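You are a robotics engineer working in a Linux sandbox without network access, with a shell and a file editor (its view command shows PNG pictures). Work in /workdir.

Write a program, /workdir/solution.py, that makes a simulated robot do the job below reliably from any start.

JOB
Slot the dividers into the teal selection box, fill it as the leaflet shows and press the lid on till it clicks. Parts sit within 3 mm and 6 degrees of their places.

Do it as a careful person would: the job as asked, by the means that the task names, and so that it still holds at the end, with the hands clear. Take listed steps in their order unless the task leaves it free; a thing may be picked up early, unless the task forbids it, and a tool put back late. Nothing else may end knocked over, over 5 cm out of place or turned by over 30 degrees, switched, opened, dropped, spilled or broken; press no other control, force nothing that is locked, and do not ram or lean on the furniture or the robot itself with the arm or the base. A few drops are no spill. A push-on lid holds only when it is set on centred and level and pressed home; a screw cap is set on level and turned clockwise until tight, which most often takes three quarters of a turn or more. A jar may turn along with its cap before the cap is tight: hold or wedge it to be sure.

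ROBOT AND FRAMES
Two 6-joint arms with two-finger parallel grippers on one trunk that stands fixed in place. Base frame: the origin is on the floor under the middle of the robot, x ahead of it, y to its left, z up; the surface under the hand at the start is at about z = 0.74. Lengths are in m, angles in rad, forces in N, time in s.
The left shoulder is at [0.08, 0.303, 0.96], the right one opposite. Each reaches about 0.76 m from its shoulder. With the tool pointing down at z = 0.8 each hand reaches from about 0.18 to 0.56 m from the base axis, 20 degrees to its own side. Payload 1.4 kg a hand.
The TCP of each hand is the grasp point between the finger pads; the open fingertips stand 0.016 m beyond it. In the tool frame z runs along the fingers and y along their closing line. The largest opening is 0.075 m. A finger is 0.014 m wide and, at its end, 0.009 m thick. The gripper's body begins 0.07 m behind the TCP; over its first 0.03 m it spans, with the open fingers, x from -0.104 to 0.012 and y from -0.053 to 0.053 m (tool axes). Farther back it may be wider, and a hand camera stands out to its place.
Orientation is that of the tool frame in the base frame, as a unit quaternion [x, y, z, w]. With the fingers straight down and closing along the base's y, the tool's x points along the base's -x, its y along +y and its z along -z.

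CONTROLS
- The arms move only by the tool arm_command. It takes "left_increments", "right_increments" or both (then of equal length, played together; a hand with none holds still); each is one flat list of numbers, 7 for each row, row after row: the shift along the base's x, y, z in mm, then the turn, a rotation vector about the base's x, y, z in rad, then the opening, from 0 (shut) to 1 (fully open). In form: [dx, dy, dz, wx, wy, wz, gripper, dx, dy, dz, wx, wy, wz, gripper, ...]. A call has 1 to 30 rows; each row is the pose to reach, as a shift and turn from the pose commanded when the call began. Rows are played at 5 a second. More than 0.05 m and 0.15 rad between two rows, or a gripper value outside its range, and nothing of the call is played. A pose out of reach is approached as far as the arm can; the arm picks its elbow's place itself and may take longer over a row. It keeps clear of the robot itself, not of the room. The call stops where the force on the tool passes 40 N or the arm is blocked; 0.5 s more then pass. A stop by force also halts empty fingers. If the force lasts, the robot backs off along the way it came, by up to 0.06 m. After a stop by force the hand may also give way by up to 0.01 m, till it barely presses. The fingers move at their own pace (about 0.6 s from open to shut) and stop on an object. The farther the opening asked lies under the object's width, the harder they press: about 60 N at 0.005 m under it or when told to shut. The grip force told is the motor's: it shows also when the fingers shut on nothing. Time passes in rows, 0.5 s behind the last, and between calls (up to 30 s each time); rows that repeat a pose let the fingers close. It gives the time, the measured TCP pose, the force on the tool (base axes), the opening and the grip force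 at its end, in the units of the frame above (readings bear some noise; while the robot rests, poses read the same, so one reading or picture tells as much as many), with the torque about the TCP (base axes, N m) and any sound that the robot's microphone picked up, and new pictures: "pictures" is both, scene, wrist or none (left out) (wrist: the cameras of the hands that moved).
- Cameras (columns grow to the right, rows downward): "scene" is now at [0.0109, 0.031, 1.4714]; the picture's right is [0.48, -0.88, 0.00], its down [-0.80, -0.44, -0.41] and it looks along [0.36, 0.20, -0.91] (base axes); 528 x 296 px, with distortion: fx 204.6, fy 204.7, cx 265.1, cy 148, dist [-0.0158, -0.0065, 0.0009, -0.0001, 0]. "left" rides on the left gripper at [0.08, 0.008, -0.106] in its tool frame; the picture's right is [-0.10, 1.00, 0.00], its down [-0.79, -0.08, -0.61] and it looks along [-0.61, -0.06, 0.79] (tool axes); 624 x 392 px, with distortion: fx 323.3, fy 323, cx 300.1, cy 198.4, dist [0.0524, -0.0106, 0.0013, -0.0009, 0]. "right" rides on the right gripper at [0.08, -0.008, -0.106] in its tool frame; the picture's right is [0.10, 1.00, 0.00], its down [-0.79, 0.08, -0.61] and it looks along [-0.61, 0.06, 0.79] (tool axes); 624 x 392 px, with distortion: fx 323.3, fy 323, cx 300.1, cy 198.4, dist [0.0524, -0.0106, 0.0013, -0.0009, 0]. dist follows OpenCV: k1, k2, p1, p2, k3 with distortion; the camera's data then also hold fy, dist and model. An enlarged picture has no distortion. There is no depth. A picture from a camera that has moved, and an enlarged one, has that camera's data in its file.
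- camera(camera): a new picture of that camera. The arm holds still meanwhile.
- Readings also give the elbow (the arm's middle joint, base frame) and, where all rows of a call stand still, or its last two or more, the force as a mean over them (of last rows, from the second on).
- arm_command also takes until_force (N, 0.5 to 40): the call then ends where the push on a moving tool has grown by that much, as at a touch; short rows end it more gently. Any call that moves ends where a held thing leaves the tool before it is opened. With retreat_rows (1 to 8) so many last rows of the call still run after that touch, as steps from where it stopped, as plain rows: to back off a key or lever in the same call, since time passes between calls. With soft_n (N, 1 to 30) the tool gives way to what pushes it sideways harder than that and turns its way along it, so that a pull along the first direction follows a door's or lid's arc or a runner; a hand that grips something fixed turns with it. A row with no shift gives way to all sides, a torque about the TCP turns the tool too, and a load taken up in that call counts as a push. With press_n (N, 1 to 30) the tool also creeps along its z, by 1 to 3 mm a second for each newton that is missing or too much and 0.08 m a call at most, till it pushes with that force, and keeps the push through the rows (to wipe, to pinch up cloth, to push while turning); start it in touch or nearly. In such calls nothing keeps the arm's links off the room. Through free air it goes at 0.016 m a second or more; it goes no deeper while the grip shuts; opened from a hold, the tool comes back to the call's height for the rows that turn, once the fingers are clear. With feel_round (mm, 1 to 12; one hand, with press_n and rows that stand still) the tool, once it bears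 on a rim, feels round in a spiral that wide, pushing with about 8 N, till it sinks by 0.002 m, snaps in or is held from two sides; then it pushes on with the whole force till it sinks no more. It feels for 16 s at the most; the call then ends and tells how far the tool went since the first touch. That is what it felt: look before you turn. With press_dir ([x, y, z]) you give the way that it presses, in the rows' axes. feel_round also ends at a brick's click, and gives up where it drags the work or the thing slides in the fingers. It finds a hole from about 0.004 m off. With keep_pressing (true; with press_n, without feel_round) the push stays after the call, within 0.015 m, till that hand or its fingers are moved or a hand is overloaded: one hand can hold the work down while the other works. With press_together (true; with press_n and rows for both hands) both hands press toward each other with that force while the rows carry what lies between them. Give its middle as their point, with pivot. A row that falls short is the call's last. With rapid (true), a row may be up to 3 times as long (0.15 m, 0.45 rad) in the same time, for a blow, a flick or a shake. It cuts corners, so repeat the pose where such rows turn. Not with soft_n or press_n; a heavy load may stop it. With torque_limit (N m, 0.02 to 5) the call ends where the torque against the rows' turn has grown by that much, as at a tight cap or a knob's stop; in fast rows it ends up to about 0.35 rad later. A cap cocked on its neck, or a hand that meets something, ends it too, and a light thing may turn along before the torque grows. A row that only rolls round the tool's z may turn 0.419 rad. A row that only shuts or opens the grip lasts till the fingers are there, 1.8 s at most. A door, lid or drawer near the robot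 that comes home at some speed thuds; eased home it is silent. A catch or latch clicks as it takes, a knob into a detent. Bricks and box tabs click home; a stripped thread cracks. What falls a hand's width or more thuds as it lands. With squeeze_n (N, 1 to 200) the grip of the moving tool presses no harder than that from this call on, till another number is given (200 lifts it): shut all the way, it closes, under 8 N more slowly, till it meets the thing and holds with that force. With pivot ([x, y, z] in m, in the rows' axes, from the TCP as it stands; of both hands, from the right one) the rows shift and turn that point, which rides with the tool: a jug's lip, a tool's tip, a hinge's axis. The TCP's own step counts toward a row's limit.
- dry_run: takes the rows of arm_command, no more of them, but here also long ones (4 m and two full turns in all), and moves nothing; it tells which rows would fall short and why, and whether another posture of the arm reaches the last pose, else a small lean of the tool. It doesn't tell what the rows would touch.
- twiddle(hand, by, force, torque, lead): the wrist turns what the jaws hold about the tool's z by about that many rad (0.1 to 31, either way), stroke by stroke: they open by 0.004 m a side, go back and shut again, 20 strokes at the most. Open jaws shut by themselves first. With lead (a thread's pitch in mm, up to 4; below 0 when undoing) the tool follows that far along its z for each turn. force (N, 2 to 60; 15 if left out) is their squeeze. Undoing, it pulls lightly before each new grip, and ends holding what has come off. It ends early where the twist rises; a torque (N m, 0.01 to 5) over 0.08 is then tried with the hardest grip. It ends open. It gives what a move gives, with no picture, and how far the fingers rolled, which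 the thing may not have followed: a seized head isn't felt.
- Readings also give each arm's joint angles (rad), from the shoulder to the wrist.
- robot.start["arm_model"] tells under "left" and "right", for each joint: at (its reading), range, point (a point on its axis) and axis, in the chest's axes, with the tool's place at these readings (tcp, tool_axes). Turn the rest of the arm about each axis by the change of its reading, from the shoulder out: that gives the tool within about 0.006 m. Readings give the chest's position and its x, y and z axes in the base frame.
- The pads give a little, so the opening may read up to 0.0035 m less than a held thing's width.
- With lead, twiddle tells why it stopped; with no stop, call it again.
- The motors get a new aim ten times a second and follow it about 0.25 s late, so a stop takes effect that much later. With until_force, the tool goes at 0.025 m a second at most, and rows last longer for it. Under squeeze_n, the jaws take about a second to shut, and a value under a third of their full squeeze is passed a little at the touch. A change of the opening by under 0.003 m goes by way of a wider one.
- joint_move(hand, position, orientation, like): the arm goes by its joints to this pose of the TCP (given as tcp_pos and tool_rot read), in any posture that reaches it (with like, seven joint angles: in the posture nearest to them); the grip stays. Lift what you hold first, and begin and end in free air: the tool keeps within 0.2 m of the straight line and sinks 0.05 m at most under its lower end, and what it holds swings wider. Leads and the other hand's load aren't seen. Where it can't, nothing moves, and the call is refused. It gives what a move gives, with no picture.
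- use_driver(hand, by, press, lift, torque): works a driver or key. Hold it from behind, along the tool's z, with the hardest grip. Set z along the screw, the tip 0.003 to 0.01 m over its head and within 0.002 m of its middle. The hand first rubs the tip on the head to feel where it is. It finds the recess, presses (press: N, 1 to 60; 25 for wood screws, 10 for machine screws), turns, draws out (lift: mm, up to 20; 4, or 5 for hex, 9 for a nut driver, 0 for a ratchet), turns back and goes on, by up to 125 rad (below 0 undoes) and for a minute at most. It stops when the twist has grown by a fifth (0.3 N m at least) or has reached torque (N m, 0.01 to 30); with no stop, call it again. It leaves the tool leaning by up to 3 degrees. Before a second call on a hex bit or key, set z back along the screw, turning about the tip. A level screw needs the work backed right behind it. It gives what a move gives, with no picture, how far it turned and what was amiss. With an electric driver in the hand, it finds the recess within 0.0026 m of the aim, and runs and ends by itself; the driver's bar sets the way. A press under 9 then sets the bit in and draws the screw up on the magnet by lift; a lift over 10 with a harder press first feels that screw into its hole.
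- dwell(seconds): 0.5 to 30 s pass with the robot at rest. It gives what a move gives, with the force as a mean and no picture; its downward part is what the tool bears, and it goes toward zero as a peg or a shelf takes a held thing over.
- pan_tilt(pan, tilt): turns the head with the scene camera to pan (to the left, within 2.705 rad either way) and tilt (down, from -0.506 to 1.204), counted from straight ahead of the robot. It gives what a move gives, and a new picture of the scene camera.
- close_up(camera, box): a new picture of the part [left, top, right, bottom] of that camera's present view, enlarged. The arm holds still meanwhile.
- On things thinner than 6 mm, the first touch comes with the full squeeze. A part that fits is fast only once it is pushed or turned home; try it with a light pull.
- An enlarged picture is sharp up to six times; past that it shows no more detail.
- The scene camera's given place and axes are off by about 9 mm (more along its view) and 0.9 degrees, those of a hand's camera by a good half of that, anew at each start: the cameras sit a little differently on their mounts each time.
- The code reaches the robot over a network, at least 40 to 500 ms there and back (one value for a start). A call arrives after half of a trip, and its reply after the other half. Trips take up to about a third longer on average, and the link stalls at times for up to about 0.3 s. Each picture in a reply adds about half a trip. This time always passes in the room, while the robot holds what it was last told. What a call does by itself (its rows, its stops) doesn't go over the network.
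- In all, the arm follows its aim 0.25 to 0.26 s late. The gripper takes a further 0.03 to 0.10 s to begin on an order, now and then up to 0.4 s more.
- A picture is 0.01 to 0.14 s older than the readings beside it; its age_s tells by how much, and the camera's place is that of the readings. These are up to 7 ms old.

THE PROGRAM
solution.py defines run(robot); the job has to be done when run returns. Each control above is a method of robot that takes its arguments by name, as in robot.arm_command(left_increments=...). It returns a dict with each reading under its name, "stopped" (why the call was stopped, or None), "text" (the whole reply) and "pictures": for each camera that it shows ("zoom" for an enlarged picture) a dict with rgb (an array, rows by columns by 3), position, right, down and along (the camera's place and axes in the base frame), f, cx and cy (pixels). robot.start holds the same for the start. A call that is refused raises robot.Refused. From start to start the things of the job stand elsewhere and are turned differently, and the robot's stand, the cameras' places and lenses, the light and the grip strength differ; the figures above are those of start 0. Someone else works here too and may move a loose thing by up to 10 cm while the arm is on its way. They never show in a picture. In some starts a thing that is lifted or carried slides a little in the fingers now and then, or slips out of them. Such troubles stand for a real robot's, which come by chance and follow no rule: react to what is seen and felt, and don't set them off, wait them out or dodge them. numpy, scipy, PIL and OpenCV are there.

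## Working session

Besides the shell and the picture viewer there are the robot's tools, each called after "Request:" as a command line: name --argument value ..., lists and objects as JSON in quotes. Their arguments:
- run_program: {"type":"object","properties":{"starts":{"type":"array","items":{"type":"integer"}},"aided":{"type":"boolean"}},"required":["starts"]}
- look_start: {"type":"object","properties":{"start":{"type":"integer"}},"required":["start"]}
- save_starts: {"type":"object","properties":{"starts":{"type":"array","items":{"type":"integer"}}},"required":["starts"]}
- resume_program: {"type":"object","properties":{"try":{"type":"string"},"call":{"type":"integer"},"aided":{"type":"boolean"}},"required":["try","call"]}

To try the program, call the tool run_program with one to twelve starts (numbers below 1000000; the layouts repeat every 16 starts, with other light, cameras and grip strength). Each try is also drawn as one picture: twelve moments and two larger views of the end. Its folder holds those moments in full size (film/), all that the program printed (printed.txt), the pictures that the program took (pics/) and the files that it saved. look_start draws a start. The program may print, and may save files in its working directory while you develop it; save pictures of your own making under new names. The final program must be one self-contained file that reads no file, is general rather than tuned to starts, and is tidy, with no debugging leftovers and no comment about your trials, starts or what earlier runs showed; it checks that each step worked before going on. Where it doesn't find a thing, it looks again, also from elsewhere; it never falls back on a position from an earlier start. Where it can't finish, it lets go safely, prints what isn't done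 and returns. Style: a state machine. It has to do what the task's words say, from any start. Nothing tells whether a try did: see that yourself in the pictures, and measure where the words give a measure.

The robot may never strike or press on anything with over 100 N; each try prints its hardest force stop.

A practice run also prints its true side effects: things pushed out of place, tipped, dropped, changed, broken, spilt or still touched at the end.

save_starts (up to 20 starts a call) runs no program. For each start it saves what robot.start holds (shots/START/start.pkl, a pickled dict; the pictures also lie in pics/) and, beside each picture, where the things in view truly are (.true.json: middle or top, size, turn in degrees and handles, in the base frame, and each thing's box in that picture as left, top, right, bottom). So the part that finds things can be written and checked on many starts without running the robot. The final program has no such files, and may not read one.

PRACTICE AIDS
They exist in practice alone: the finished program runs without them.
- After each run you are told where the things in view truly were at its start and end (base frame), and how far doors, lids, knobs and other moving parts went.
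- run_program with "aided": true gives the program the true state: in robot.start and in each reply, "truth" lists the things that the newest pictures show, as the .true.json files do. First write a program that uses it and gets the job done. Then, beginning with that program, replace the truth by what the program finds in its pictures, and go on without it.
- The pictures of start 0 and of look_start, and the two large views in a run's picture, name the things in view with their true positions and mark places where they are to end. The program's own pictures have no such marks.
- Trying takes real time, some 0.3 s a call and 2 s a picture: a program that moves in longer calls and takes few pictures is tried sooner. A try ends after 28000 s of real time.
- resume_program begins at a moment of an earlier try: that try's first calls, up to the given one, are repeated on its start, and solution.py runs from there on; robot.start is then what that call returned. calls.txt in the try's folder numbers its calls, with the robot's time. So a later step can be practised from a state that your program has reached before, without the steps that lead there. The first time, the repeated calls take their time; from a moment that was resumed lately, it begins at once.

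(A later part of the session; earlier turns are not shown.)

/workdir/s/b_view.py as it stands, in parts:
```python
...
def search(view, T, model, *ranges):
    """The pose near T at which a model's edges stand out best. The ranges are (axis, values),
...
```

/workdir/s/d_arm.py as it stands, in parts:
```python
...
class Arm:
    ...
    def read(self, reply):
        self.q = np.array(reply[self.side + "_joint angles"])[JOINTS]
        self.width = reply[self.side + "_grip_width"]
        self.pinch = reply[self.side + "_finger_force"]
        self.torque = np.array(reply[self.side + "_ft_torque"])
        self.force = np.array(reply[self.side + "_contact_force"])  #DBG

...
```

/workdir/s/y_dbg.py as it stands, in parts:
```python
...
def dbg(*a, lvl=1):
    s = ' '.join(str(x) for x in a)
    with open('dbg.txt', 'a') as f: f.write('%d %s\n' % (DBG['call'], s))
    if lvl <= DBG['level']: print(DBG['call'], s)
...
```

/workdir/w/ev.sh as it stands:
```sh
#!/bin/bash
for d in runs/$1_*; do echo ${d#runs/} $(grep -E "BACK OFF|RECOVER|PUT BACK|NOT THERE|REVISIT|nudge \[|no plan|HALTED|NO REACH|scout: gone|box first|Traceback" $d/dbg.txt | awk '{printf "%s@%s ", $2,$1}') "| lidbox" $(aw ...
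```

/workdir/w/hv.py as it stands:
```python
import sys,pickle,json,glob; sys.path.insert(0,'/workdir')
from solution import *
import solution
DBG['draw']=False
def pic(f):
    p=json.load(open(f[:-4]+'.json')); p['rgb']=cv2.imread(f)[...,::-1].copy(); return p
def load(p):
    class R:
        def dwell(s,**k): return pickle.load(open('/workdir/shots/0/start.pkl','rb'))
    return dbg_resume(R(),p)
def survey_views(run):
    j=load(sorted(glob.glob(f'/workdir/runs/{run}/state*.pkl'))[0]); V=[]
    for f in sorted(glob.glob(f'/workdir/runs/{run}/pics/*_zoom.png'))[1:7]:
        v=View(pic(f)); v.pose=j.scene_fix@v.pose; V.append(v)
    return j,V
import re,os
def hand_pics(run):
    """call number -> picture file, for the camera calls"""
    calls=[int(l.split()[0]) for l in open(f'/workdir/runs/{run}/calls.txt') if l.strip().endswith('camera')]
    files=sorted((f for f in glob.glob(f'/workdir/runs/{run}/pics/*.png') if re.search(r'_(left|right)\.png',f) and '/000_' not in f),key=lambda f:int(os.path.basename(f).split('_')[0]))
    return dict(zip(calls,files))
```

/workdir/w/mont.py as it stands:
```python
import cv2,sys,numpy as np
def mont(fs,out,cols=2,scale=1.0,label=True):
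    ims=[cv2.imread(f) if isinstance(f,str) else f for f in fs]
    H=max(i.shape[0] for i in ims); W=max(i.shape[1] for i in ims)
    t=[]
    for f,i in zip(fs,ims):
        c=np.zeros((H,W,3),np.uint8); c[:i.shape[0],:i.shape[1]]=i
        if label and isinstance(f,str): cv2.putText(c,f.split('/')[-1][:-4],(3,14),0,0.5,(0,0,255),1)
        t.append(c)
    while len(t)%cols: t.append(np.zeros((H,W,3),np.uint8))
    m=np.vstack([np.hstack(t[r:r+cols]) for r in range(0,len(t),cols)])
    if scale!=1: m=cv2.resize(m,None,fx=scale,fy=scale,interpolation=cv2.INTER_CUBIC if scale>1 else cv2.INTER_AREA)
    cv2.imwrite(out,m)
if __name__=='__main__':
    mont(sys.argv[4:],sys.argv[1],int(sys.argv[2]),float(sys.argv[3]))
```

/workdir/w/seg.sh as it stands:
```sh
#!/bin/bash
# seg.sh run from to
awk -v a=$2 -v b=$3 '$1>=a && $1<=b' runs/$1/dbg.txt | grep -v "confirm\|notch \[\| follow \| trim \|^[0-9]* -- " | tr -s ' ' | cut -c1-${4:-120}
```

Request:
run_program --starts '[201,207,208,209,210,211,212,213]'

```text
start 201: the program ran to its end; ended at 1079 s after 679 calls; force stops 0; side effects: none; picture: runs/044_start201/film.png
truly, at the start (base frame, m): 
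truly, at the end (base frame, m): cream divider middle [0.417, -0.014, 0.761], turned -90.0 degrees; cream divider middle [0.364, -0.014, 0.761], turned -90.0 degrees; cream divider middle [0.391, 0.012, 0.761], turned 180.0 degrees; cream divider middle [0.391, -0.04, 0.761], turned 180.0 degrees; raspberry brownie middle [0.391, -0.014, 0.765], turned -90.0 degrees; toffee brownie middle [0.338, -0.015, 0.765], turned -90.0 degrees; toffee brownie middle [0.443, -0.014, 0.765], turned -90.0 degrees; toffee brownie middle [0.39, 0.038, 0.765], turned -180.0 degrees; toffee brownie middle [0.391, -0.067, 0.765], turned -90.0 degrees; pistachio blondie middle [0.339, 0.037, 0.765], turned -90.0 degrees; pistachio blondie middle [0.444, 0.038, 0.765], turned -90.0 degrees; pistachio blondie middle [0.339, -0.065, 0.765], turned 180.0 degrees; pistachio blondie middle [0.442, -0.067, 0.765], turned -90.0 degrees; clear lid middle [0.549, -0.047, 0.779], turned -5.0 degrees; pink tip cover middle [0.346, 0.51, 0.761], turned -90.0 degrees; orange tip cover middle [0.409, 0.51, 0.761], turned -90.0 degrees
Not done: 1 x lid

start 207: the program ran to its end; ended at 698 s after 454 calls; force stops 0; side effects: none; picture: runs/044_start207/film.png
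truly, at the start (base frame, m): 
truly, at the end (base frame, m): cream divider middle [0.416, 0.085, 0.761], turned -90.0 degrees; cream divider middle [0.363, 0.085, 0.761], turned -90.0 degrees; cream divider middle [0.389, 0.111, 0.761], turned 0.0 degrees; cream divider middle [0.389, 0.059, 0.761], turned -180.0 degrees; raspberry brownie middle [0.39, 0.085, 0.765], turned -90.0 degrees; toffee brownie middle [0.389, 0.033, 0.765], turned -90.0 degrees; toffee brownie middle [0.441, 0.084, 0.765], turned -90.0 degrees; toffee brownie middle [0.39, 0.138, 0.765], turned -90.0 degrees; toffee brownie middle [0.337, 0.085, 0.765], turned -90.0 degrees; pistachio blondie middle [0.337, 0.032, 0.765], turned -90.0 degrees; pistachio blondie middle [0.442, 0.136, 0.765], turned -90.0 degrees; pistachio blondie middle [0.442, 0.032, 0.765], turned -90.0 degrees; pistachio blondie middle [0.338, 0.137, 0.765], turned -90.0 degrees; clear lid middle [0.389, 0.085, 0.793], turned 180.0 degrees; pink tip cover middle [0.346, 0.61, 0.761], turned -90.0 degrees; orange tip cover middle [0.409, 0.61, 0.761], turned -90.0 degrees
The box is filled and its lid is on.

start 208: the program ran to its end; ended at 794 s after 470 calls; force stops 0; side effects: none; picture: runs/044_start208/film.png
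truly, at the start (base frame, m): 
truly, at the end (base frame, m): cream divider middle [0.264, 0.086, 0.761], turned -90.0 degrees; cream divider middle [0.317, 0.086, 0.761], turned -90.0 degrees; cream divider middle [0.29, 0.059, 0.761], turned -180.0 degrees; cream divider middle [0.29, 0.112, 0.761], turned -180.0 degrees; raspberry brownie middle [0.29, 0.086, 0.765], turned -1.0 degrees; toffee brownie middle [0.29, 0.139, 0.765], turned -180.0 degrees; toffee brownie middle [0.342, 0.086, 0.765], turned -90.0 degrees; toffee brownie middle [0.238, 0.086, 0.765], turned -90.0 degrees; toffee brownie middle [0.29, 0.035, 0.765], turned -90.0 degrees; pistachio blondie middle [0.238, 0.034, 0.765], turned -90.0 degrees; pistachio blondie middle [0.238, 0.138, 0.765], turned -90.0 degrees; pistachio blondie middle [0.342, 0.139, 0.765], turned -90.0 degrees; pistachio blondie middle [0.343, 0.034, 0.765], turned -90.0 degrees; clear lid middle [0.291, 0.086, 0.793], turned -90.0 degrees; orange tip cover middle [0.309, 0.61, 0.761], turned -90.0 degrees; green tip cover middle [0.372, 0.61, 0.761], turned -90.0 degrees
The box is filled and its lid is on.

start 209: the program ran to its end; ended at 931 s after 611 calls; force stops 0; side effects: none; picture: runs/044_start209/film.png
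truly, at the start (base frame, m): cream divider middle [0.285, -0.28, 0.759], turned -89.0 degrees; cream divider middle [0.318, -0.279, 0.759], turned -89.0 degrees; cream divider middle [0.351, -0.279, 0.759], turned -89.0 degrees; cream divider middle [0.384, -0.278, 0.759], turned -89.0 degrees; raspberry brownie middle [0.369, 0.183, 0.759], turned -102.0 degrees; toffee brownie middle [0.407, 0.32, 0.759], turned -109.0 degrees; toffee brownie middle [0.474, 0.29, 0.759], turned -138.0 degrees; toffee brownie middle [0.553, 0.28, 0.759], turned -107.0 degrees; toffee brownie middle [0.535, 0.212, 0.759], turned -102.0 degrees; pistachio blondie middle [0.388, 0.252, 0.759], turned -109.0 degrees; pistachio blondie middle [0.461, 0.232, 0.759], turned -104.0 degrees; pistachio blondie middle [0.443, 0.163, 0.759], turned -107.0 degrees; pistachio blondie middle [0.516, 0.143, 0.759], turned -102.0 degrees; clear lid middle [0.52, -0.245, 0.756], turned -165.0 degrees; pink tip cover middle [0.346, 0.51, 0.761], turned -90.0 degrees; white screw ring middle [0.346, 0.57, 0.753], turned -90.0 degrees
truly, at the end (base frame, m): cream divider middle [0.363, -0.016, 0.761], turned -90.0 degrees; cream divider middle [0.416, -0.015, 0.761], turned -89.0 degrees; cream divider middle [0.39, -0.042, 0.761], turned 1.0 degrees; cream divider middle [0.39, 0.011, 0.761], turned 0.0 degrees; raspberry brownie middle [0.389, -0.017, 0.765], turned -90.0 degrees; toffee brownie middle [0.337, -0.016, 0.765], turned -90.0 degrees; toffee brownie middle [0.39, -0.068, 0.765], turned -179.0 degrees; toffee brownie middle [0.39, 0.037, 0.765], turned -90.0 degrees; toffee brownie middle [0.442, -0.015, 0.765], turned -89.0 degrees; pistachio blondie middle [0.336, 0.036,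 0.765], turned -90.0 degrees; pistachio blondie middle [0.441, 0.038, 0.765], turned -89.0 degrees; pistachio blondie middle [0.337, -0.068, 0.765], turned -89.0 degrees; pistachio blondie middle [0.444, -0.066, 0.765], turned -89.0 degrees; clear lid middle [0.39, -0.015, 0.793], turned -180.0 degrees; pink tip cover middle [0.346, 0.51, 0.761], turned -90.0 degrees; orange tip cover middle [0.409, 0.51, 0.761], turned -90.0 degrees
The box is filled and its lid is on.

start 210: the program ran to its end; ended at 717 s after 494 calls; force stops 0; side effects: none; picture: runs/044_start210/film.png
truly, at the start (base frame, m): cream divider middle [0.233, -0.203, 0.759], turned -77.0 degrees; cream divider middle [0.266, -0.195, 0.759], turned -77.0 degrees; cream divider middle [0.298, -0.188, 0.759], turned -77.0 degrees; cream divider middle [0.33, -0.18, 0.759], turned -77.0 degrees; raspberry brownie middle [0.301, 0.283, 0.759], turned 165.0 degrees; toffee brownie middle [0.344, 0.434, 0.759], turned -114.0 degrees; toffee brownie middle [0.415, 0.408, 0.759], turned -109.0 degrees; toffee brownie middle [0.487, 0.381, 0.759], turned -112.0 degrees; toffee brownie middle [0.462, 0.315, 0.759], turned -107.0 degrees; pistachio blondie middle [0.307, 0.356, 0.759], turned -74.0 degrees; pistachio blondie middle [0.396, 0.353, 0.759], turned 171.0 degrees; pistachio blondie middle [0.366, 0.274, 0.759], turned -112.0 degrees; pistachio blondie middle [0.438, 0.248, 0.759], turned -107.0 degrees; clear lid middle [0.463, -0.215, 0.756], turned 5.0 degrees; pink tip cover middle [0.296, 0.56, 0.761], turned -90.0 degrees; teal selection box middle [0.34, 0.035, 0.765], turned -90.0 degrees
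truly, at the end (base frame, m): cream divider middle [0.314, 0.036, 0.761], turned 90.0 degrees; cream divider middle [0.366, 0.036, 0.761], turned -90.0 degrees; cream divider middle [0.34, 0.009, 0.761], turned 0.0 degrees; cream divider middle [0.339, 0.062, 0.761], turned 0.0 degrees; raspberry brownie middle [0.34, 0.036, 0.765], turned -180.0 degrees; toffee brownie middle [0.287, 0.036, 0.765], turned -90.0 degrees; toffee brownie middle [0.34, 0.088, 0.765], turned 90.0 degrees; toffee brownie middle [0.392, 0.035, 0.765], turned -90.0 degrees; toffee brownie middle [0.34, -0.017, 0.765], turned -90.0 degrees; pistachio blondie middle [0.288, 0.088, 0.765], turned -90.0 degrees; pistachio blondie middle [0.392, 0.089, 0.765], turned -180.0 degrees; pistachio blondie middle [0.288, -0.017, 0.765], turned -90.0 degrees; pistachio blondie middle [0.392, -0.015, 0.765], turned -90.0 degrees; clear lid middle [0.34, 0.036, 0.793], turned 0.0 degrees; pink tip cover middle [0.296, 0.56, 0.761], turned -90.0 degrees; orange tip cover middle [0.359, 0.56, 0.761], turned -90.0 degrees
The box is filled and its lid is on.

start 211: the program ran to its end; ended at 645 s after 428 calls; force stops 0; side effects: none; picture: runs/044_start211/film.png
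truly, at the start (base frame, m): 
truly, at the end (base frame, m): cream divider middle [0.314, -0.014, 0.761], turned -90.0 degrees; cream divider middle [0.367, -0.014, 0.761], turned -90.0 degrees; cream divider middle [0.341, 0.012, 0.761], turned 0.0 degrees; cream divider middle [0.34, -0.041, 0.761], turned 0.0 degrees; raspberry brownie middle [0.34, -0.014, 0.765], turned 89.0 degrees; toffee brownie middle [0.34, -0.067, 0.765], turned -90.0 degrees; toffee brownie middle [0.34, 0.038, 0.765], turned 180.0 degrees; toffee brownie middle [0.393, -0.015, 0.765], turned -91.0 degrees; toffee brownie middle [0.288, -0.014, 0.765], turned 0.0 degrees; pistachio blondie middle [0.392, -0.066, 0.765], turned -90.0 degrees; pistachio blondie middle [0.287, -0.066, 0.765], turned -90.0 degrees; pistachio blondie middle [0.393, 0.038, 0.765], turned 180.0 degrees; pistachio blondie middle [0.288, 0.039, 0.765], turned 0.0 degrees; clear lid middle [0.341, -0.015, 0.793], turned -90.0 degrees; pink tip cover middle [0.296, 0.51, 0.761], turned -90.0 degrees; orange tip cover middle [0.359, 0.51, 0.761], turned -90.0 degrees
The box is filled and its lid is on.

start 212: the program ran to its end; ended at 432 s after 223 calls; force stops 0; side effects: none; picture: runs/044_start212/film.png
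truly, at the start (base frame, m): cream divider middle [0.302, -0.12, 0.759], turned -96.0 degrees; cream divider middle [0.334, -0.124, 0.759], turned -96.0 degrees; cream divider middle [0.367, -0.127, 0.759], turned -96.0 degrees; cream divider middle [0.4, -0.13, 0.759], turned -96.0 degrees; raspberry brownie middle [0.385, 0.324, 0.759], turned 85.0 degrees; toffee brownie middle [0.34, 0.46, 0.759], turned 152.0 degrees; toffee brownie middle [0.421, 0.482, 0.759], turned -84.0 degrees; toffee brownie middle [0.507, 0.471, 0.759], turned -86.0 degrees; toffee brownie middle [0.515, 0.4, 0.759], turned -81.0 degrees; pistachio blondie middle [0.363, 0.385, 0.759], turned -88.0 degrees; pistachio blondie middle [0.442, 0.419, 0.759], turned -22.0 degrees; pistachio blondie middle [0.446, 0.322, 0.759], turned -86.0 degrees; pistachio blondie middle [0.522, 0.33, 0.759], turned -81.0 degrees; clear lid middle [0.551, -0.167, 0.756], turned -96.0 degrees; teal selection box middle [0.39, 0.085, 0.765], turned -90.0 degrees; divider rack middle [0.351, -0.125, 0.748], turned -96.0 degrees
truly, at the end (base frame, m): cream divider middle [0.397, 0.086, 0.767], turned -84.0 degrees; cream divider middle [0.344, 0.08, 0.773], turned -84.0 degrees; cream divider middle [0.367, 0.109, 0.77], turned -174.0 degrees; cream divider middle [0.396, -0.132, 0.767], turned -96.0 degrees; raspberry brownie middle [0.385, 0.324, 0.759], turned 85.0 degrees; toffee brownie middle [0.34, 0.46, 0.759], turned 152.0 degrees; toffee brownie middle [0.421, 0.482, 0.759], turned -84.0 degrees; toffee brownie middle [0.507, 0.471, 0.759], turned -86.0 degrees; toffee brownie middle [0.515, 0.4, 0.759], turned -81.0 degrees; pistachio blondie middle [0.363, 0.385, 0.759], turned -88.0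 degrees; pistachio blondie middle [0.442, 0.419, 0.759], turned -22.0 degrees; pistachio blondie middle [0.446, 0.322, 0.759], turned -86.0 degrees; pistachio blondie middle [0.522, 0.33, 0.759], turned -81.0 degrees; clear lid middle [0.551, -0.167, 0.756], turned -96.0 degrees; pink tip cover middle [0.346, 0.61, 0.761], turned -90.0 degrees; orange tip cover middle [0.409, 0.61, 0.761], turned -90.0 degrees
Not done: 1 x notch-down divider, 1 x raspberry brownie, 4 x toffee brownie, 4 x pistachio blondie, 1 x lid

start 213: the program ran to its end; ended at 726 s after 456 calls; force stops 0; side effects: none; picture: runs/044_start213/film.png
truly, at the start (base frame, m): cream divider middle [0.289, -0.148, 0.759], turned -91.0 degrees; cream divider middle [0.322, -0.149, 0.759], turned -91.0 degrees; cream divider middle [0.355, -0.149, 0.759], turned -91.0 degrees; cream divider middle [0.388, -0.15, 0.759], turned -91.0 degrees; raspberry brownie middle [0.339, 0.28, 0.759], turned -81.0 degrees; toffee brownie middle [0.324, 0.422, 0.759], turned -88.0 degrees; toffee brownie middle [0.399, 0.43, 0.759], turned -83.0 degrees; toffee brownie middle [0.475, 0.438, 0.759], turned -86.0 degrees; toffee brownie middle [0.482, 0.367, 0.759], turned -81.0 degrees; pistachio blondie middle [0.345, 0.351, 0.759], turned 169.0 degrees; pistachio blondie middle [0.407, 0.359, 0.759], turned -83.0 degrees; pistachio blondie middle [0.414, 0.288, 0.759], turned -86.0 degrees; pistachio blondie middle [0.49, 0.296, 0.759], turned -81.0 degrees; clear lid middle [0.537, -0.149, 0.756], turned -159.0 degrees; brownie tray middle [0.407, 0.359, 0.745], turned -84.0 degrees; teal selection box middle [0.39, 0.085, 0.765], turned -90.0 degrees
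truly, at the end (base frame, m): cream divider middle [0.417, 0.086, 0.761], turned -90.0 degrees; cream divider middle [0.364, 0.086, 0.761], turned -90.0 degrees; cream divider middle [0.391, 0.06, 0.761], turned -180.0 degrees; cream divider middle [0.39, 0.113, 0.761], turned -180.0 degrees; raspberry brownie middle [0.391, 0.086, 0.765], turned -90.0 degrees; toffee brownie middle [0.39, 0.034, 0.765], turned -90.0 degrees; toffee brownie middle [0.442, 0.086, 0.765], turned -90.0 degrees; toffee brownie middle [0.338, 0.087, 0.765], turned 0.0 degrees; toffee brownie middle [0.389, 0.138, 0.765], turned 0.0 degrees; pistachio blondie middle [0.338, 0.137, 0.765], turned 180.0 degrees; pistachio blondie middle [0.443, 0.138, 0.765], turned -90.0 degrees; pistachio blondie middle [0.442, 0.035, 0.765], turned -90.0 degrees; pistachio blondie middle [0.338, 0.033, 0.765], turned -90.0 degrees; clear lid middle [0.39, 0.086, 0.793], turned -90.0 degrees; pink tip cover middle [0.346, 0.61, 0.761], turned -90.0 degrees; brownie tray middle [0.407, 0.359, 0.745], turned -84.0 degrees
The box is filled and its lid is on.
```

```bash
cd /workdir; w/ev.sh 044; w/seg.sh 044_start212 0 135 125 | grep -v "clasp\|miss"
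```

```text
044_start201 RECOVER@70 RECOVER@191 HALTED@243 RECOVER@243 HALTED@483 RECOVER@483 RECOVER@536 RECOVER@557 PUT@561 BACK@581 no@583 BACK@598 no@600 BACK@615 no@617 BACK@637 BACK@644 BACK@651 no@653 BACK@673 no@675 | lidbox 0.85 0.83 0.90 0.88 0.85 0.83 0.90 0.80
044_start207 REVISIT@414 | lidbox 0.82 0.80 0.85 0.94
044_start208 RECOVER@133 REVISIT@420 nudge@427 | lidbox 0.65 0.72 0.74
044_start209 RECOVER@133 nudge@382 nudge@419 BACK@494 no@496 REVISIT@550 nudge@557 nudge@570 | lidbox 0.99 0.99 1.00 0.97
044_start210 nudge@289 BACK@444 no@446 | lidbox 0.95 0.94 0.99 0.97 0.91
044_start211 | lidbox 0.91 0.83 0.85 0.71 0.95
044_start212 RECOVER@159 box@164 box@168 RECOVER@168 box@173 box@177 RECOVER@177 box@182 box@186 RECOVER@186 box@191 box@195 RECOVER@195 box@200 box@204 RECOVER@204 box@209 box@213 | lidbox
044_start213 RECOVER@138 BACK@195 | lidbox 0.83 0.84 0.95 0.73
6 scene box [ 6. -2.8 -0.3 -14.4 3.9 -9.5] share 0.99
18 mount left [ 0.7 -2.7 -0.5 1.6 -13.8 -0. ] share 0.95
18 cal left [ 6.5 13.3 -2.2 -24.1 -3. 6.6] share 0.93 s 1.2
18 cal left [ 0.5 1.6 0.1 4. 0.8 -1. ] share 0.84 s 0.8
18 cal left [ 1. -0.3 0.1 0.4 -2. 1.9] share 0.99 s 0.8
18 cal left [ 1. -1.1 2.3 2.5 -10. 3.8] share 1.00 s 1.6
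18 cal left [ 0.2 -0.8 0.1 -4.6 0.5 -0.8] share 0.82 s 0.7
18 cal left [ 2.3 -0.5 0.6 1.9 -7. 2.4] share 0.65 s 1.6
18 cal left [ 2.3 -0.5 0.6 1.9 -7. 2.4] share 0.65 s 1.6
31 mount right [ 6.2 -0.6 -8.5 -4.7 -7.3 1.6] share 1.00
31 cal right [ 9.4 15.2 -1.7 -11.1 18.6 -36.1] share 0.93 s 1.8
31 cal right [ 1.6 -1.9 0.8 5.7 -5. 3.2] share 0.90 s 1.5
31 cal right [ 0. 1.9 1. 6.2 -1.3 -5.6] share 0.91 s 1.5
31 cal right [ 0. 0.9 -1.4 -4.6 7.9 -0.7] share 0.85 s 1.5
31 cal right [-1. -0.4 1.3 0.7 -9.5 1.4] share 0.98 s 1.7
31 cal right [-0.5 0.3 1.7 6.1 2.5 0.7] share 0.91 s 1.4
40 found [('raspber', [385, 306, 773]), ('toffee ', [515, 379, 773]), ('toffee ', [424, 463, 774]), ('toffee ', [510, 449, 77
40 found [('notch-d', [536, 407, 770]), ('notch-d', [388, -151, 770]), ('notch-d', [355, -147, 770]), ('notch-u', [322, -143,
40 square lid -7.7 deg, 356.2
40 found [('lid', [538, -190, 773])]
40 survey ['lid', 'notch-d', 'notch-d', 'notch-d', 'notch-u', 'notch-u', 'raspber', 'toffee ', 'toffee ', 'toffee ', 'toffee 
40 == 0 notch-up divider left [ 289.8 -139.2 770. ] yaw -97>-91 pitch 0.2
42 found [('notch-d', [390, -156, 771]), ('notch-d', [357, -152, 771]), ('notch-u', [324, -143, 770])]
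44 aim [-0. -0.1 -0. -0. 0.6 -3.5] share 0.89 s 0.1
46 last look [ 0. 0.2 -0. 0. 0.1 -0.3] share 0.84
48 grasp off [-0.3 -0. -0.4 -0. 1.5 0. ] width 1.9 35.2
51 held [ 0. -0.2 0. 3.6 0.1 -0.3] share 1.00 n 27 w 1.9
51 box left [ 1.1 -0.8 0.5 1.3 -5.5 0.6] share 0.63 n 92 s 1.1
52 head box [-0.3 -0.2 0.6 1.5 1. -0. ] share 0.91
52 side on [ 0.3 0.1 1.6 1.1 -4.6 0.2] share 1.00 n 69
55 held [-0. 0. 0. 1.5 -0. -2.3] share 1.00 n 25 w 1.9
55 box left [-0. -0.8 0.2 -1.2 -2.2 0.7] share 0.70 n 99 s 1.0
55 align [-0.4 -1. -1.8 -6.7 1.3 -2.7]
59 held [ 0. -0. 0. 0.9 0. -0.4] share 1.00 n 25 w 1.9
59 box left [-0.3 -0.6 0.2 0.3 1. -1.4] share 0.62 n 87 s 1.0
59 align [-0.7 0.6 -2.2 7.8 10.8 4.2]
61 held [ 0. -0. 0. 0.7 0. -0.6] share 1.00 n 25 w 1.9
61 box left [-0.1 -0.3 0.1 0.1 0.7 -2.2] share 0.62 n 87 s 0.8
61 align [-0.5 0.4 -2.3 7.8 8.4 2.8]
62 dipped [-1.7 -1.2 -2.6 -2.6 6.7 5.2] [ 0.3 -1.8 4.3] torque 0.16
64 box left [-1.5 -0.6 -0.3 1.8 3.6 -3.4] share 0.69 n 91 s 1.6
64 lowered [ 0.5 0.1 0. 7.2 -1.6 -5.6] [-0.1 0.7 6.1]
69 box left [ 1. -0.7 -0.3 -1.1 -4.8 1.1] share 0.62 n 80 s 1.6
69 placed notch-u [26. 0.] world [ 0. -1.5] -0.2 deg share 0.84
69 == 1 notch-up divider right [ 324.3 -143.3 770.5] yaw 83>89 pitch 0.3
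73 found [('notch-d', [384, -155, 770]), ('notch-d', [353, -151, 771]), ('notch-u', [321, -147, 771])]
75 aim [-0.4 -0.3 0.4 -0.5 0.4 1.1] share 1.00 s 0.2
78 last look [ 0.3 -1.4 0.3 -0. -1.4 -2. ] share 1.00
80 grasp off [ 1.1 -0. 0.6 0. -8.7 -0. ] width 1.8 35.0
83 held [ 0. -0.2 0. -13.4 0.1 1. ] share 0.48 n 12 w 1.8
83 box right [-1.2 2.2 1.6 4.9 2.1 5.1] share 0.93 n 138 s 1.8
84 head box [-1. -0.3 0.3 1.6 0.5 -0.7] share 0.93
84 side on [ 6.1 0.3 -3.7 4.7 8.3 0.5] share 0.93 n 65
87 held [ 0. 0.3 0. 6.1 -0. -2.2] share 1.00 n 25 w 1.8
87 box right [-1. 0. 0.1 -1.1 0.9 2. ] share 0.92 n 131 s 0.8
87 align [ 1.1 -0.5 0.7 5.1 -3.2 -2.3]
91 held [ 0. 0.1 0. 0.8 -0. 1.1] share 1.00 n 25 w 1.8
91 box right [ 2. -1.9 -1.4 -3.2 0.3 -5.9] share 0.86 n 123 s 4.6
91 align [ 1.4 2.1 0.6 20. -8.7 4.9]
96 held [ 0. 0. 0. -0.1 -0. 0.8] share 1.00 n 25 w 1.8
96 box right [ 0.8 0.6 0.7 2.2 -2.9 0. ] share 0.88 n 127 s 1.3
96 align [-0.4 0.6 -2.1 8.6 -0.2 -2.5]
97 dipped [ 0.6 0. -0.3 -3.2 -0.5 1.6] [0.3 1.3 3.8] torque 0.07
99 box right [ 1.5 -2.1 -1.1 -2.7 2.4 -3.4] share 0.78 n 104 s 2.1
99 lowered [ 0.6 0. -0. -2.7 -1. -1.4] [ 0.8 -0.1 5.4]
104 box right [ 1.4 -0. 0. 0.3 -2.9 -2.6] share 0.96 n 137 s 1.4
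104 placed notch-u [-26. 0.] world [-0.3 0.7] 0.0 deg share 0.97
104 == 2 notch-down divider right [ 352.5 -151.1 770.5] yaw 83>-1 pitch 0.4
106 found [('notch-d', [385, -152, 770]), ('notch-d', [352, -149, 771])]
108 aim [-0.2 -0.7 -0.2 0.1 -0.2 -2.1] share 1.00 s 0.2
111 last look [ 0.2 -0.8 0.3 -0. -1.6 -0.5] share 0.91
113 grasp off [ 0.6 -0. 0.3 -0. -1.9 0. ] width 1.8 35.1
116 held [-0. -0.1 -0. -3.3 -0. 1.3] share 1.00 n 26 w 1.8
116 box right [-1.2 0.9 -0.4 0.9 3.5 4.1] share 0.90 n 136 s 1.2
117 head box [-0.1 -0.4 0.6 1.2 0.3 -0.3] share 0.88
117 side on [ 5.6 0.3 -3.1 0.5 4.8 0.7] share 0.97 n 66
120 held [ 0. 0.1 0. -3. 0.1 -3.2] share 0.62 n 16 w 1.8
120 box right [ 1.2 0.3 0.5 3.1 -0.5 -1. ] share 0.87 n 116 s 1.0
120 align [-0.8 1.5 0.1 0.7 1.4 0.2]
125 held [-0. 0.1 0. -2. 0. 0.6] share 0.46 n 12 w 1.8
125 box right [ 0.8 -0.1 1.1 1.7 -0.7 -1.9] share 0.89 n 115 s 2.7
125 align [-1.1 -0.5 -1.1 -9.8 0.1 -0.5]
128 held [-0. 0.1 0. 0.4 0. 1.3] share 0.62 n 16 w 1.8
128 box right [ 0.3 -0.5 -0.6 -0.3 0.9 -0.4] share 0.92 n 119 s 1.6
128 align [ 0.3 0.3 -1.1 -10.4 -7.5 4.7]
129 dipped [-1.3 1.1 1.6 -1. -2.4 2.3] [-0.5 -0.2 3.4] torque 0.03
131 box right [-1.3 0.4 0.2 -1.5 -2.1 3.6] share 0.93 n 90 s 1.4
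131 lowered [ 1.5 0.3 -0.4 3.2 3.1 -2.9] [1.5 2.6 4.4]
```

```bash
cd /workdir; w/seg.sh 044_start212 132 172 135 | grep -v "clasp\|miss"; awk '$1>=140 && $1<=159' runs/044_start212/dbg.txt | grep -v confirm | cut -c1-150 | grep "follow\|--\|!"; ls runs/044_start212/fit1[3-6]* | tr '\n' ' '
```

```text
136 box right [ 0.5 -0.3 -0. -1.4 -1.3 -0.8] share 0.95 n 120 s 0.7
136 placed notch-d [ 0. 26.] world [1.6 0.8] 0.2 deg share 0.78
136 == 3 notch-down divider right [ 384.7 -151.8 770. ] yaw 83>-1 pitch 0.3
138 found [('notch-d', [387, -153, 770])]
140 aim [-0.1 -0.5 0.5 -1. -0.3 2.6] share 0.98 s 0.3
142 last look [ 0.1 -0.8 0.1 -0. -0.8 -0.2] share 0.97
144 grasp off [-0.6 -0. 1.2 -0. -4.8 -0. ] width 2.1 35.4
147 held [ 0. -0. 0. -4.7 0. 0.2] share 0.33 n 8 w 2.1
147 box right [-1.2 0.5 -0.2 0.3 2.9 2.2] share 0.90 n 123 s 1.0
148 head box [-0.2 -0.7 0.5 1.4 0. -0.9] share 0.93
148 side on [ 3.4 0.2 -1.8 -0.4 12.1 0.6] share 0.99 n 68
151 held [-0. 0. 0. -5.4 0.1 -0.7] share 0.68 n 17 w 2.1
151 box right [ 0.1 -0.8 -0.7 -1.6 1.1 -0.4] share 0.84 n 107 s 0.6
151 align [-1.1 0.3 1.8 -3.6 -0.7 -0.6]
156 held [-0. 0. 0. -2.5 0. 0.1] share 0.68 n 17 w 2.1
156 box right [ 0.8 -0.3 0.4 0.9 -0.9 -0.1] share 0.85 n 110 s 1.6
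156 align [-0.5 0.9 2. -3.4 -1.1 0.8]
157 dipped [-0.8 1.5 -0.2 -5.6 -2.1 2.6] [0.5 0.5 3. ] torque 0.02
159 box right [ 0.2 1.3 -0.4 0.9 -1. -1.1] share 0.81 n 92 s 1.8
159 lowered [ 0.3 1.1 13.5 -0.8 -5.8 10.5] [0. 2.5 9. ]
159 RECOVER 2.1 [373.7 41. 793.3]
164 held [ 0. 0. -0. 2.7 -0.1 7.6] share 0.60 n 15 w 2.1
164 box first [-1.8 0.1 -0.2 -1.7 3.2 1.2] share 0.06
164 box right [ 11.4 3.5 11.8 23.4 -32.1 1.9] share 0.27 n 37 s 9.8
165 head box [-0.3 -0.2 -0.2 -0.1 -0.1 -2.6] share 0.21
165 side on [ -1. -0.1 -0. -3. -128. -0.4] share 0.85 n 58
168 held [ 0. 0.1 0. -4.5 0.1 -7.7] share 0.54 n 13 w 2.1
168 box first [-0.3 0.2 -0.2 -0.1 0.5 0.7] share 0.02
168 box right [ 0.6 3.3 3.2 9.4 -5.1 0.6] share 0.26 n 34 s 2.6
168 RECOVER 2.1 [376.9 44. 827.9]
140 -- grasp
141 follow right [-3.   7.8 -8.9  7.6  0.9  1.5] leads [[-6, -32, -25, -25, -14, -15], [7, 23, 18, 23, 15, 14]]
145 follow right [-2.   1.2 -4.1 -4.7 -0.8 -1. ] leads [[-6, -32, -24, -25, -14, -15], [7, 23, 18, 24, 15, 14]]
145 -- show_divider
146 follow right [ -1.3 -15.2  19.   -9.2  -3.3  -0.3] leads [[-6, -32, -30, -25, -14, -15], [8, 27, 18, 27, 16, 14]]
148 -- carry
149 follow right [  0.2   1.8  14.  -10.3  -0.6   0.3] leads [[-6, -33, -30, -22, -14, -15], [7, 27, 13, 27, 17, 14]]
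149 -- align
150 follow right [-0.6 -5.3  4.4  0.1  1.3  1.5] leads [[-6, -33, -30, -22, -14, -15], [8, 30, 11, 27, 16, 14]]
152 follow right [-2.   0.  -2.   0.  -1.8  0.8] leads [[-6, -33, -30, -22, -14, -16], [8, 30, 11, 27, 17, 14]]
153 follow right [0.  0.  0.  8.8 3.3 0. ] leads [[-6, -33, -30, -22, -17, -16], [8, 30, 11, 21, 17, 14]]
154 follow right [ 0.   0.   0.   3.4 -7.4  2. ] leads [[-6, -33, -30, -24, -11, -16], [8, 30, 11, 21, 17, 14]]
155 follow right [ 0.   0.   0.  -3.  -0.2  0. ] leads [[-6, -33, -30, -22, -11, -16], [8, 30, 11, 21, 17, 14]]
156 -- dip_divider
157 follow right [-0.1  5.6 -9.9  7.3  1.6  1.5] leads [[-6, -33, -30, -22, -11, -16], [8, 30, 11, 21, 17, 14]]
157 -- lower_divider
158 follow right [  4.8 -22.8 -25.   41.7   3.7  -5.9] leads [[-6, -33, -30, -22, -11, -16], [8, 30, 11, 21, 17, 14]]
159 -- recover
runs/044_start212/fit131_129.jpg runs/044_start212/fit136_130.jpg runs/044_start212/fit136_131.jpg runs/044_start212/fit138_132.jpg runs/044_start212/fit138_133.jpg runs/044_start212/fit138_134.jpg runs/044_start212/fit138_135.jpg runs/044_start212/fit138_136.jpg runs/044_start212/fit138_137.jpg runs/044_start212/fit138_138.jpg runs/044_start212/fit138_139.jpg runs/044_start212/fit138_140.jpg runs/044_start212/fit140_141.jpg runs/044_start212/fit142_142.jpg runs/044_start212/fit147_143.jpg runs/044_start212/fit147_144.jpg runs/044_start212/fit148_145.jpg runs/044_start212/fit148_146.jpg runs/044_start212/fit151_147.jpg runs/044_start212/fit151_148.jpg runs/044_start212/fit156_149.jpg runs/044_start212/fit156_150.jpg runs/044_start212/fit159_151.jpg runs/044_start212/fit164_152.jpg runs/044_start212/fit164_153.jpg runs/044_start212/fit164_154.jpg runs/044_start212/fit165_155.jpg runs/044_start212/fit165_156.jpg runs/044_start212/fit168_157.jpg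 runs/044_start212/fit168_158.jpg runs/044_start212/fit168_159.jpg 
```

View /workdir/runs/044_start212/film.png

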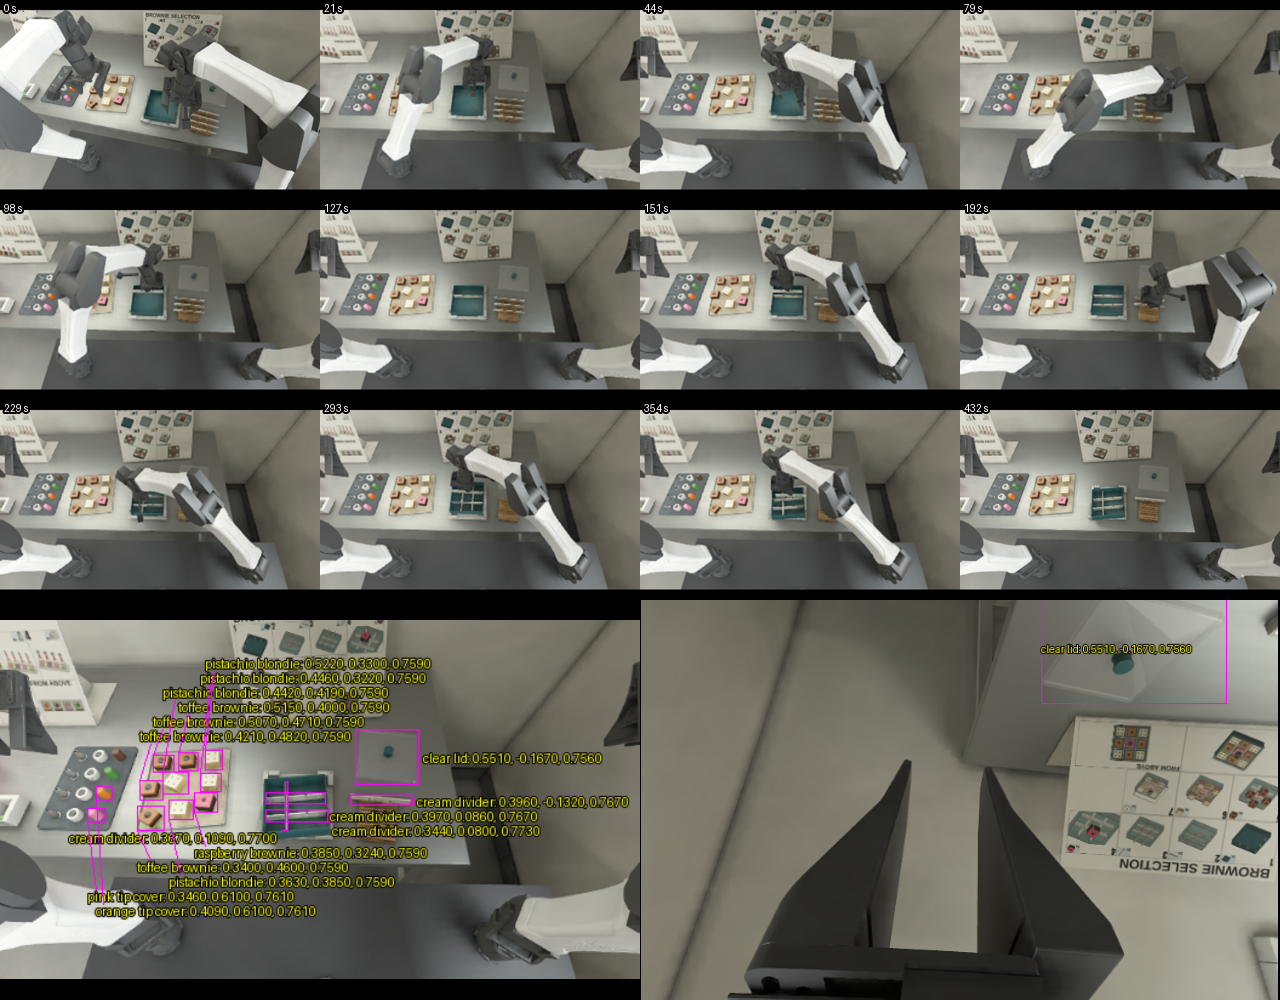

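```bash
cd /workdir; r=runs/044_start212; ls $r/pics | tail -32 | grep png | tr '\n' ' '; python3 - <<'E'
import sys; sys.path.insert(0,'/workdir/w')
from hv import *
P=hand_pics('044_start212'); print({k:os.path.basename(v) for k,v in P.items() if 150<k<170})
E
python3 w/mont.py /tmp/m.png 2 0.7 $r/fit156_149.jpg $r/fit159_151.jpg $r/fit164_153.jpg $r/fit148_146.jpg
```

```text
219_right.png 220_right.png 221_zoom.png 225_right.png 226_zoom.png 229_right.png 230_right.png 231_zoom.png 235_right.png 236_zoom.png 239_right.png 240_right.png 241_zoom.png 245_right.png 246_zoom.png 249_right.png {151: '180_right.png', 156: '186_right.png', 159: '189_right.png', 160: '190_right.png', 164: '195_right.png', 168: '199_right.png', 169: '200_right.png'}
```

View /tmp/m.png

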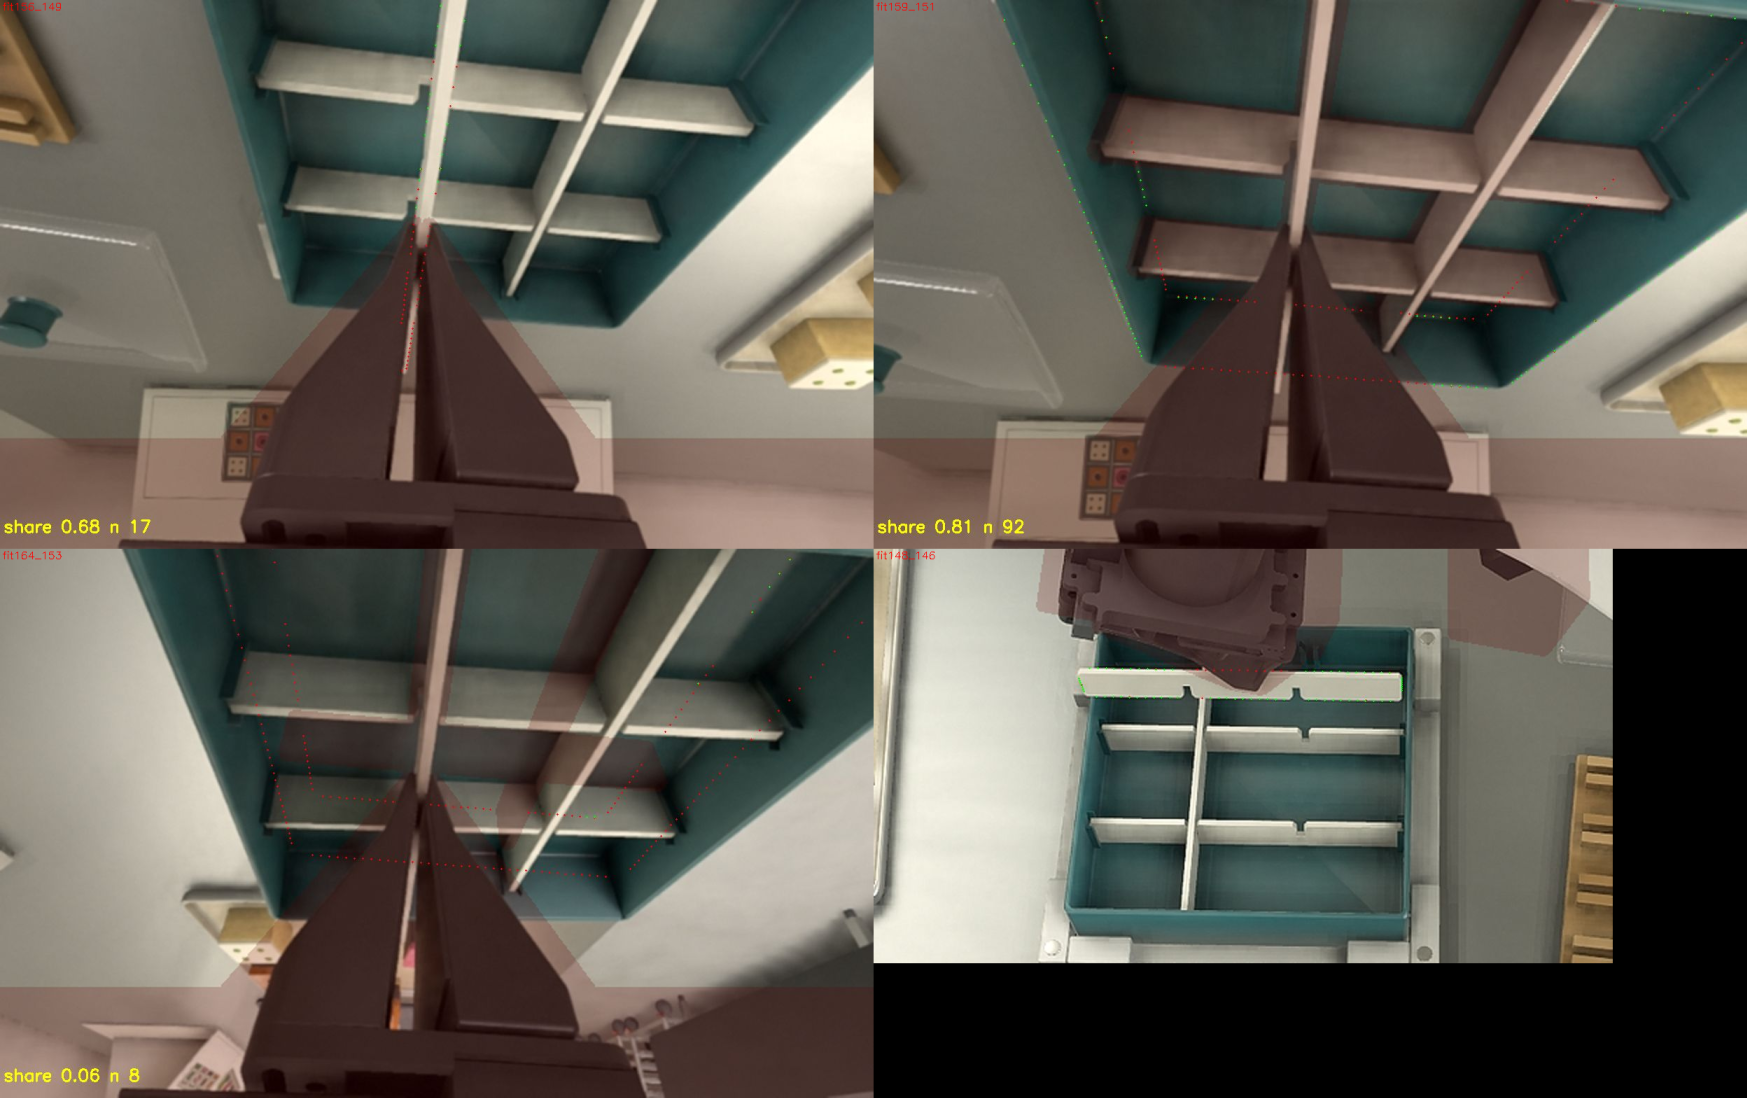

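```bash
cd /workdir; cat > w/divs.py <<'E'
import sys,glob,re
import numpy as np
rows=[]
for pat in sys.argv[1:]:
  for d in sorted(glob.glob('runs/%s_start*'%pat)):
    try: L=open(d+'/dbg.txt').read().split('\n')
    except: continue
    cur=None
    num=lambda l:np.array(re.search(r'\[(.*?)\]',l)[1].split(),float)
    for l in L:
        m=re.match(r'(\d+) == (\d+) \S+ \S+ (left|right).*pitch ([\d.]+)',l)
        if m: cur=dict(i=int(m[2]),side=m[3],pitch=m[4]) if int(m[2])<4 else None
        if re.match(r'\d+ == \d+ lid',l): cur=None
        if cur is None: continue
        if ' held [' in l: cur['hs']=re.search(r'share ([\d.]+)',l)[1]
        if ' align [' in l: cur['al']=num(l)
        if ' dipped [' in l: cur['dip']=num(l)
        if ' lowered [' in l:
            lo=num(l); rows.append((d[5:],l.split()[0],dict(cur),lo))
bad=[r for r in rows if r[3][2]>4]
print(len(rows),len(bad))
for d,c,cur,lo in bad: print(d,c,cur['i'],cur['side'],cur['pitch'],'hs',cur['hs'],'al',cur['al'][[1,5]],'dip',cur['dip'][[1,2,3,5]],'low',lo)
D=np.array([r[2]['dip'] for r in rows if r[3][2]<=4]); print('good dip |y| pct',np.percentile(abs(D[:,1]),[50,75,90,100]),'end',np.percentile(abs(D[:,1])+abs(D[:,5])*.078,[50,75,90,100]))
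for i in range(4): print(i,sum(r[2]['i']==i for r in rows),sum(r[2]['i']==i for r in bad))
E
python3 w/divs.py 030 03[45] 043 044
```

```text
157 26Traceback (most recent call last):
  File "/workdir/w/divs.py", line 22, in <module>
    for d,c,cur,lo in bad: print(d,c,cur['i'],cur['side'],cur['pitch'],'hs',cur['hs'],'al',cur['al'][[1,5]],'dip',cur['dip'][[1,2,3,5]],'low',lo)
                                                                                                                  ~~~^^^^^^^
KeyError: 'dip'
```

```bash
cd /workdir; python3 w/divs.py 035 043 044
```

```text
107 16
035_start53 100 0 left 0.3 hs 0.88 al [-0.3  4.4] dip [ 0.5 -1.1  2.5  3.5] low [ 3.2  0.9  8.3  9.  -6.  -5.1]
035_start53 141 0 left 0.3 hs 1.00 al [-0.2 -0.2] dip [0.6 0.4 0.9 0.6] low [ 2.6  2.1 21.1 11.3 -2.  -1.7]
035_start53 164 0 left 0.3 hs 0.96 al [ 0.1 -0.5] dip [-0.5 -1.3  3.9 -7.8] low [ 1.9  1.2  9.1  9.3 -4.2  4.1]
035_start53 233 1 right 0.3 hs 1.00 al [0.7 1. ] dip [1.1 1.4 3.9 0.8] low [ 0.7 -0.8 10.8 -0.4 -2.8 -4.3]
035_start53 279 1 right 0.3 hs 1.00 al [-0.3  0. ] dip [ 1.2  0.6  4.6 -3. ] low [-1.5 -0.2  9.4 -2.7  5.5 -2.9]
035_start53 330 2 left 0.4 hs 0.71 al [0.2 2. ] dip [ 0.8  3.8 -0.7  1.7] low [  1.2   0.2  22.1   0.2 -11.3  -0.9]
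035_start53 355 2 left 0.4 hs 0.59 al [0.4 4.3] dip [ 1.  -0.7  7.2 -1.8] low [ 1.5  0.6  9.7  5.7 -1.2  0.8]
035_start53 418 3 right 0.3 hs 0.62 al [ 0.3 -0.7] dip [-1.4  0.5  0.6 -3.6] low [  1.6  -0.5   9.3   7.8 -11.5   0.3]
035_start53 435 3 right 0.3 hs 0.65 al [-0.1  0.1] dip [ 0.4  0.5 -2.1  0.6] low [ 1.2 -0.4 12.1  2.2 -1.8  0.6]
035_start53 449 3 right 0.3 hs 0.62 al [ 0.8 -1. ] dip [-0.8 -0.5 -2.2 -2.3] low [ 0.5 -0.4 10.6 -0.4  0.3  2.7]
035_start57 110 2 right 0.1 hs 0.88 al [ 0.6 -0.2] dip [ 0.8  2.   2.8 -0.6] low [  2.5   3.1  24.3  12.2 -12.6   0. ]
044_start201 70 0 right 0.1 hs 1.00 al [0.1 1.4] dip [2.1 1.2 3.3 1.7] low [-0.1  2.1 23.5 -1.4  1.9  1.4]
044_start208 133 2 right 0.0 hs 0.83 al [0.3 2.4] dip [ -4.1   2.1 -10.1   0.8] low [ -2.1  -4.1  22.4 -23.5  10.4  -0.4]
044_start209 133 1 right 0.0 hs 1.00 al [-0.3  0.2] dip [-1.5  1.9 -5.   0.5] low [  2.5  -1.4  11.5  -8.8 -15.8  -8.8]
044_start212 159 3 right 0.3 hs 0.68 al [0.9 0.8] dip [ 1.5 -0.2 -5.6  2.6] low [ 0.3  1.1 13.5 -0.8 -5.8 10.5]
044_start213 138 3 right 0.3 hs 0.68 al [-0.2  2.5] dip [2.9 3.9 0.8 3.2] low [ 1.2  3.2 23.   9.8 -9.6  9.9]
good dip |y| pct [0.5 0.8 1.7 2.6] end [0.5872 0.9645 1.8872 2.873 ]
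0 27 4
1 26 3
2 27 4
3 27 5
```

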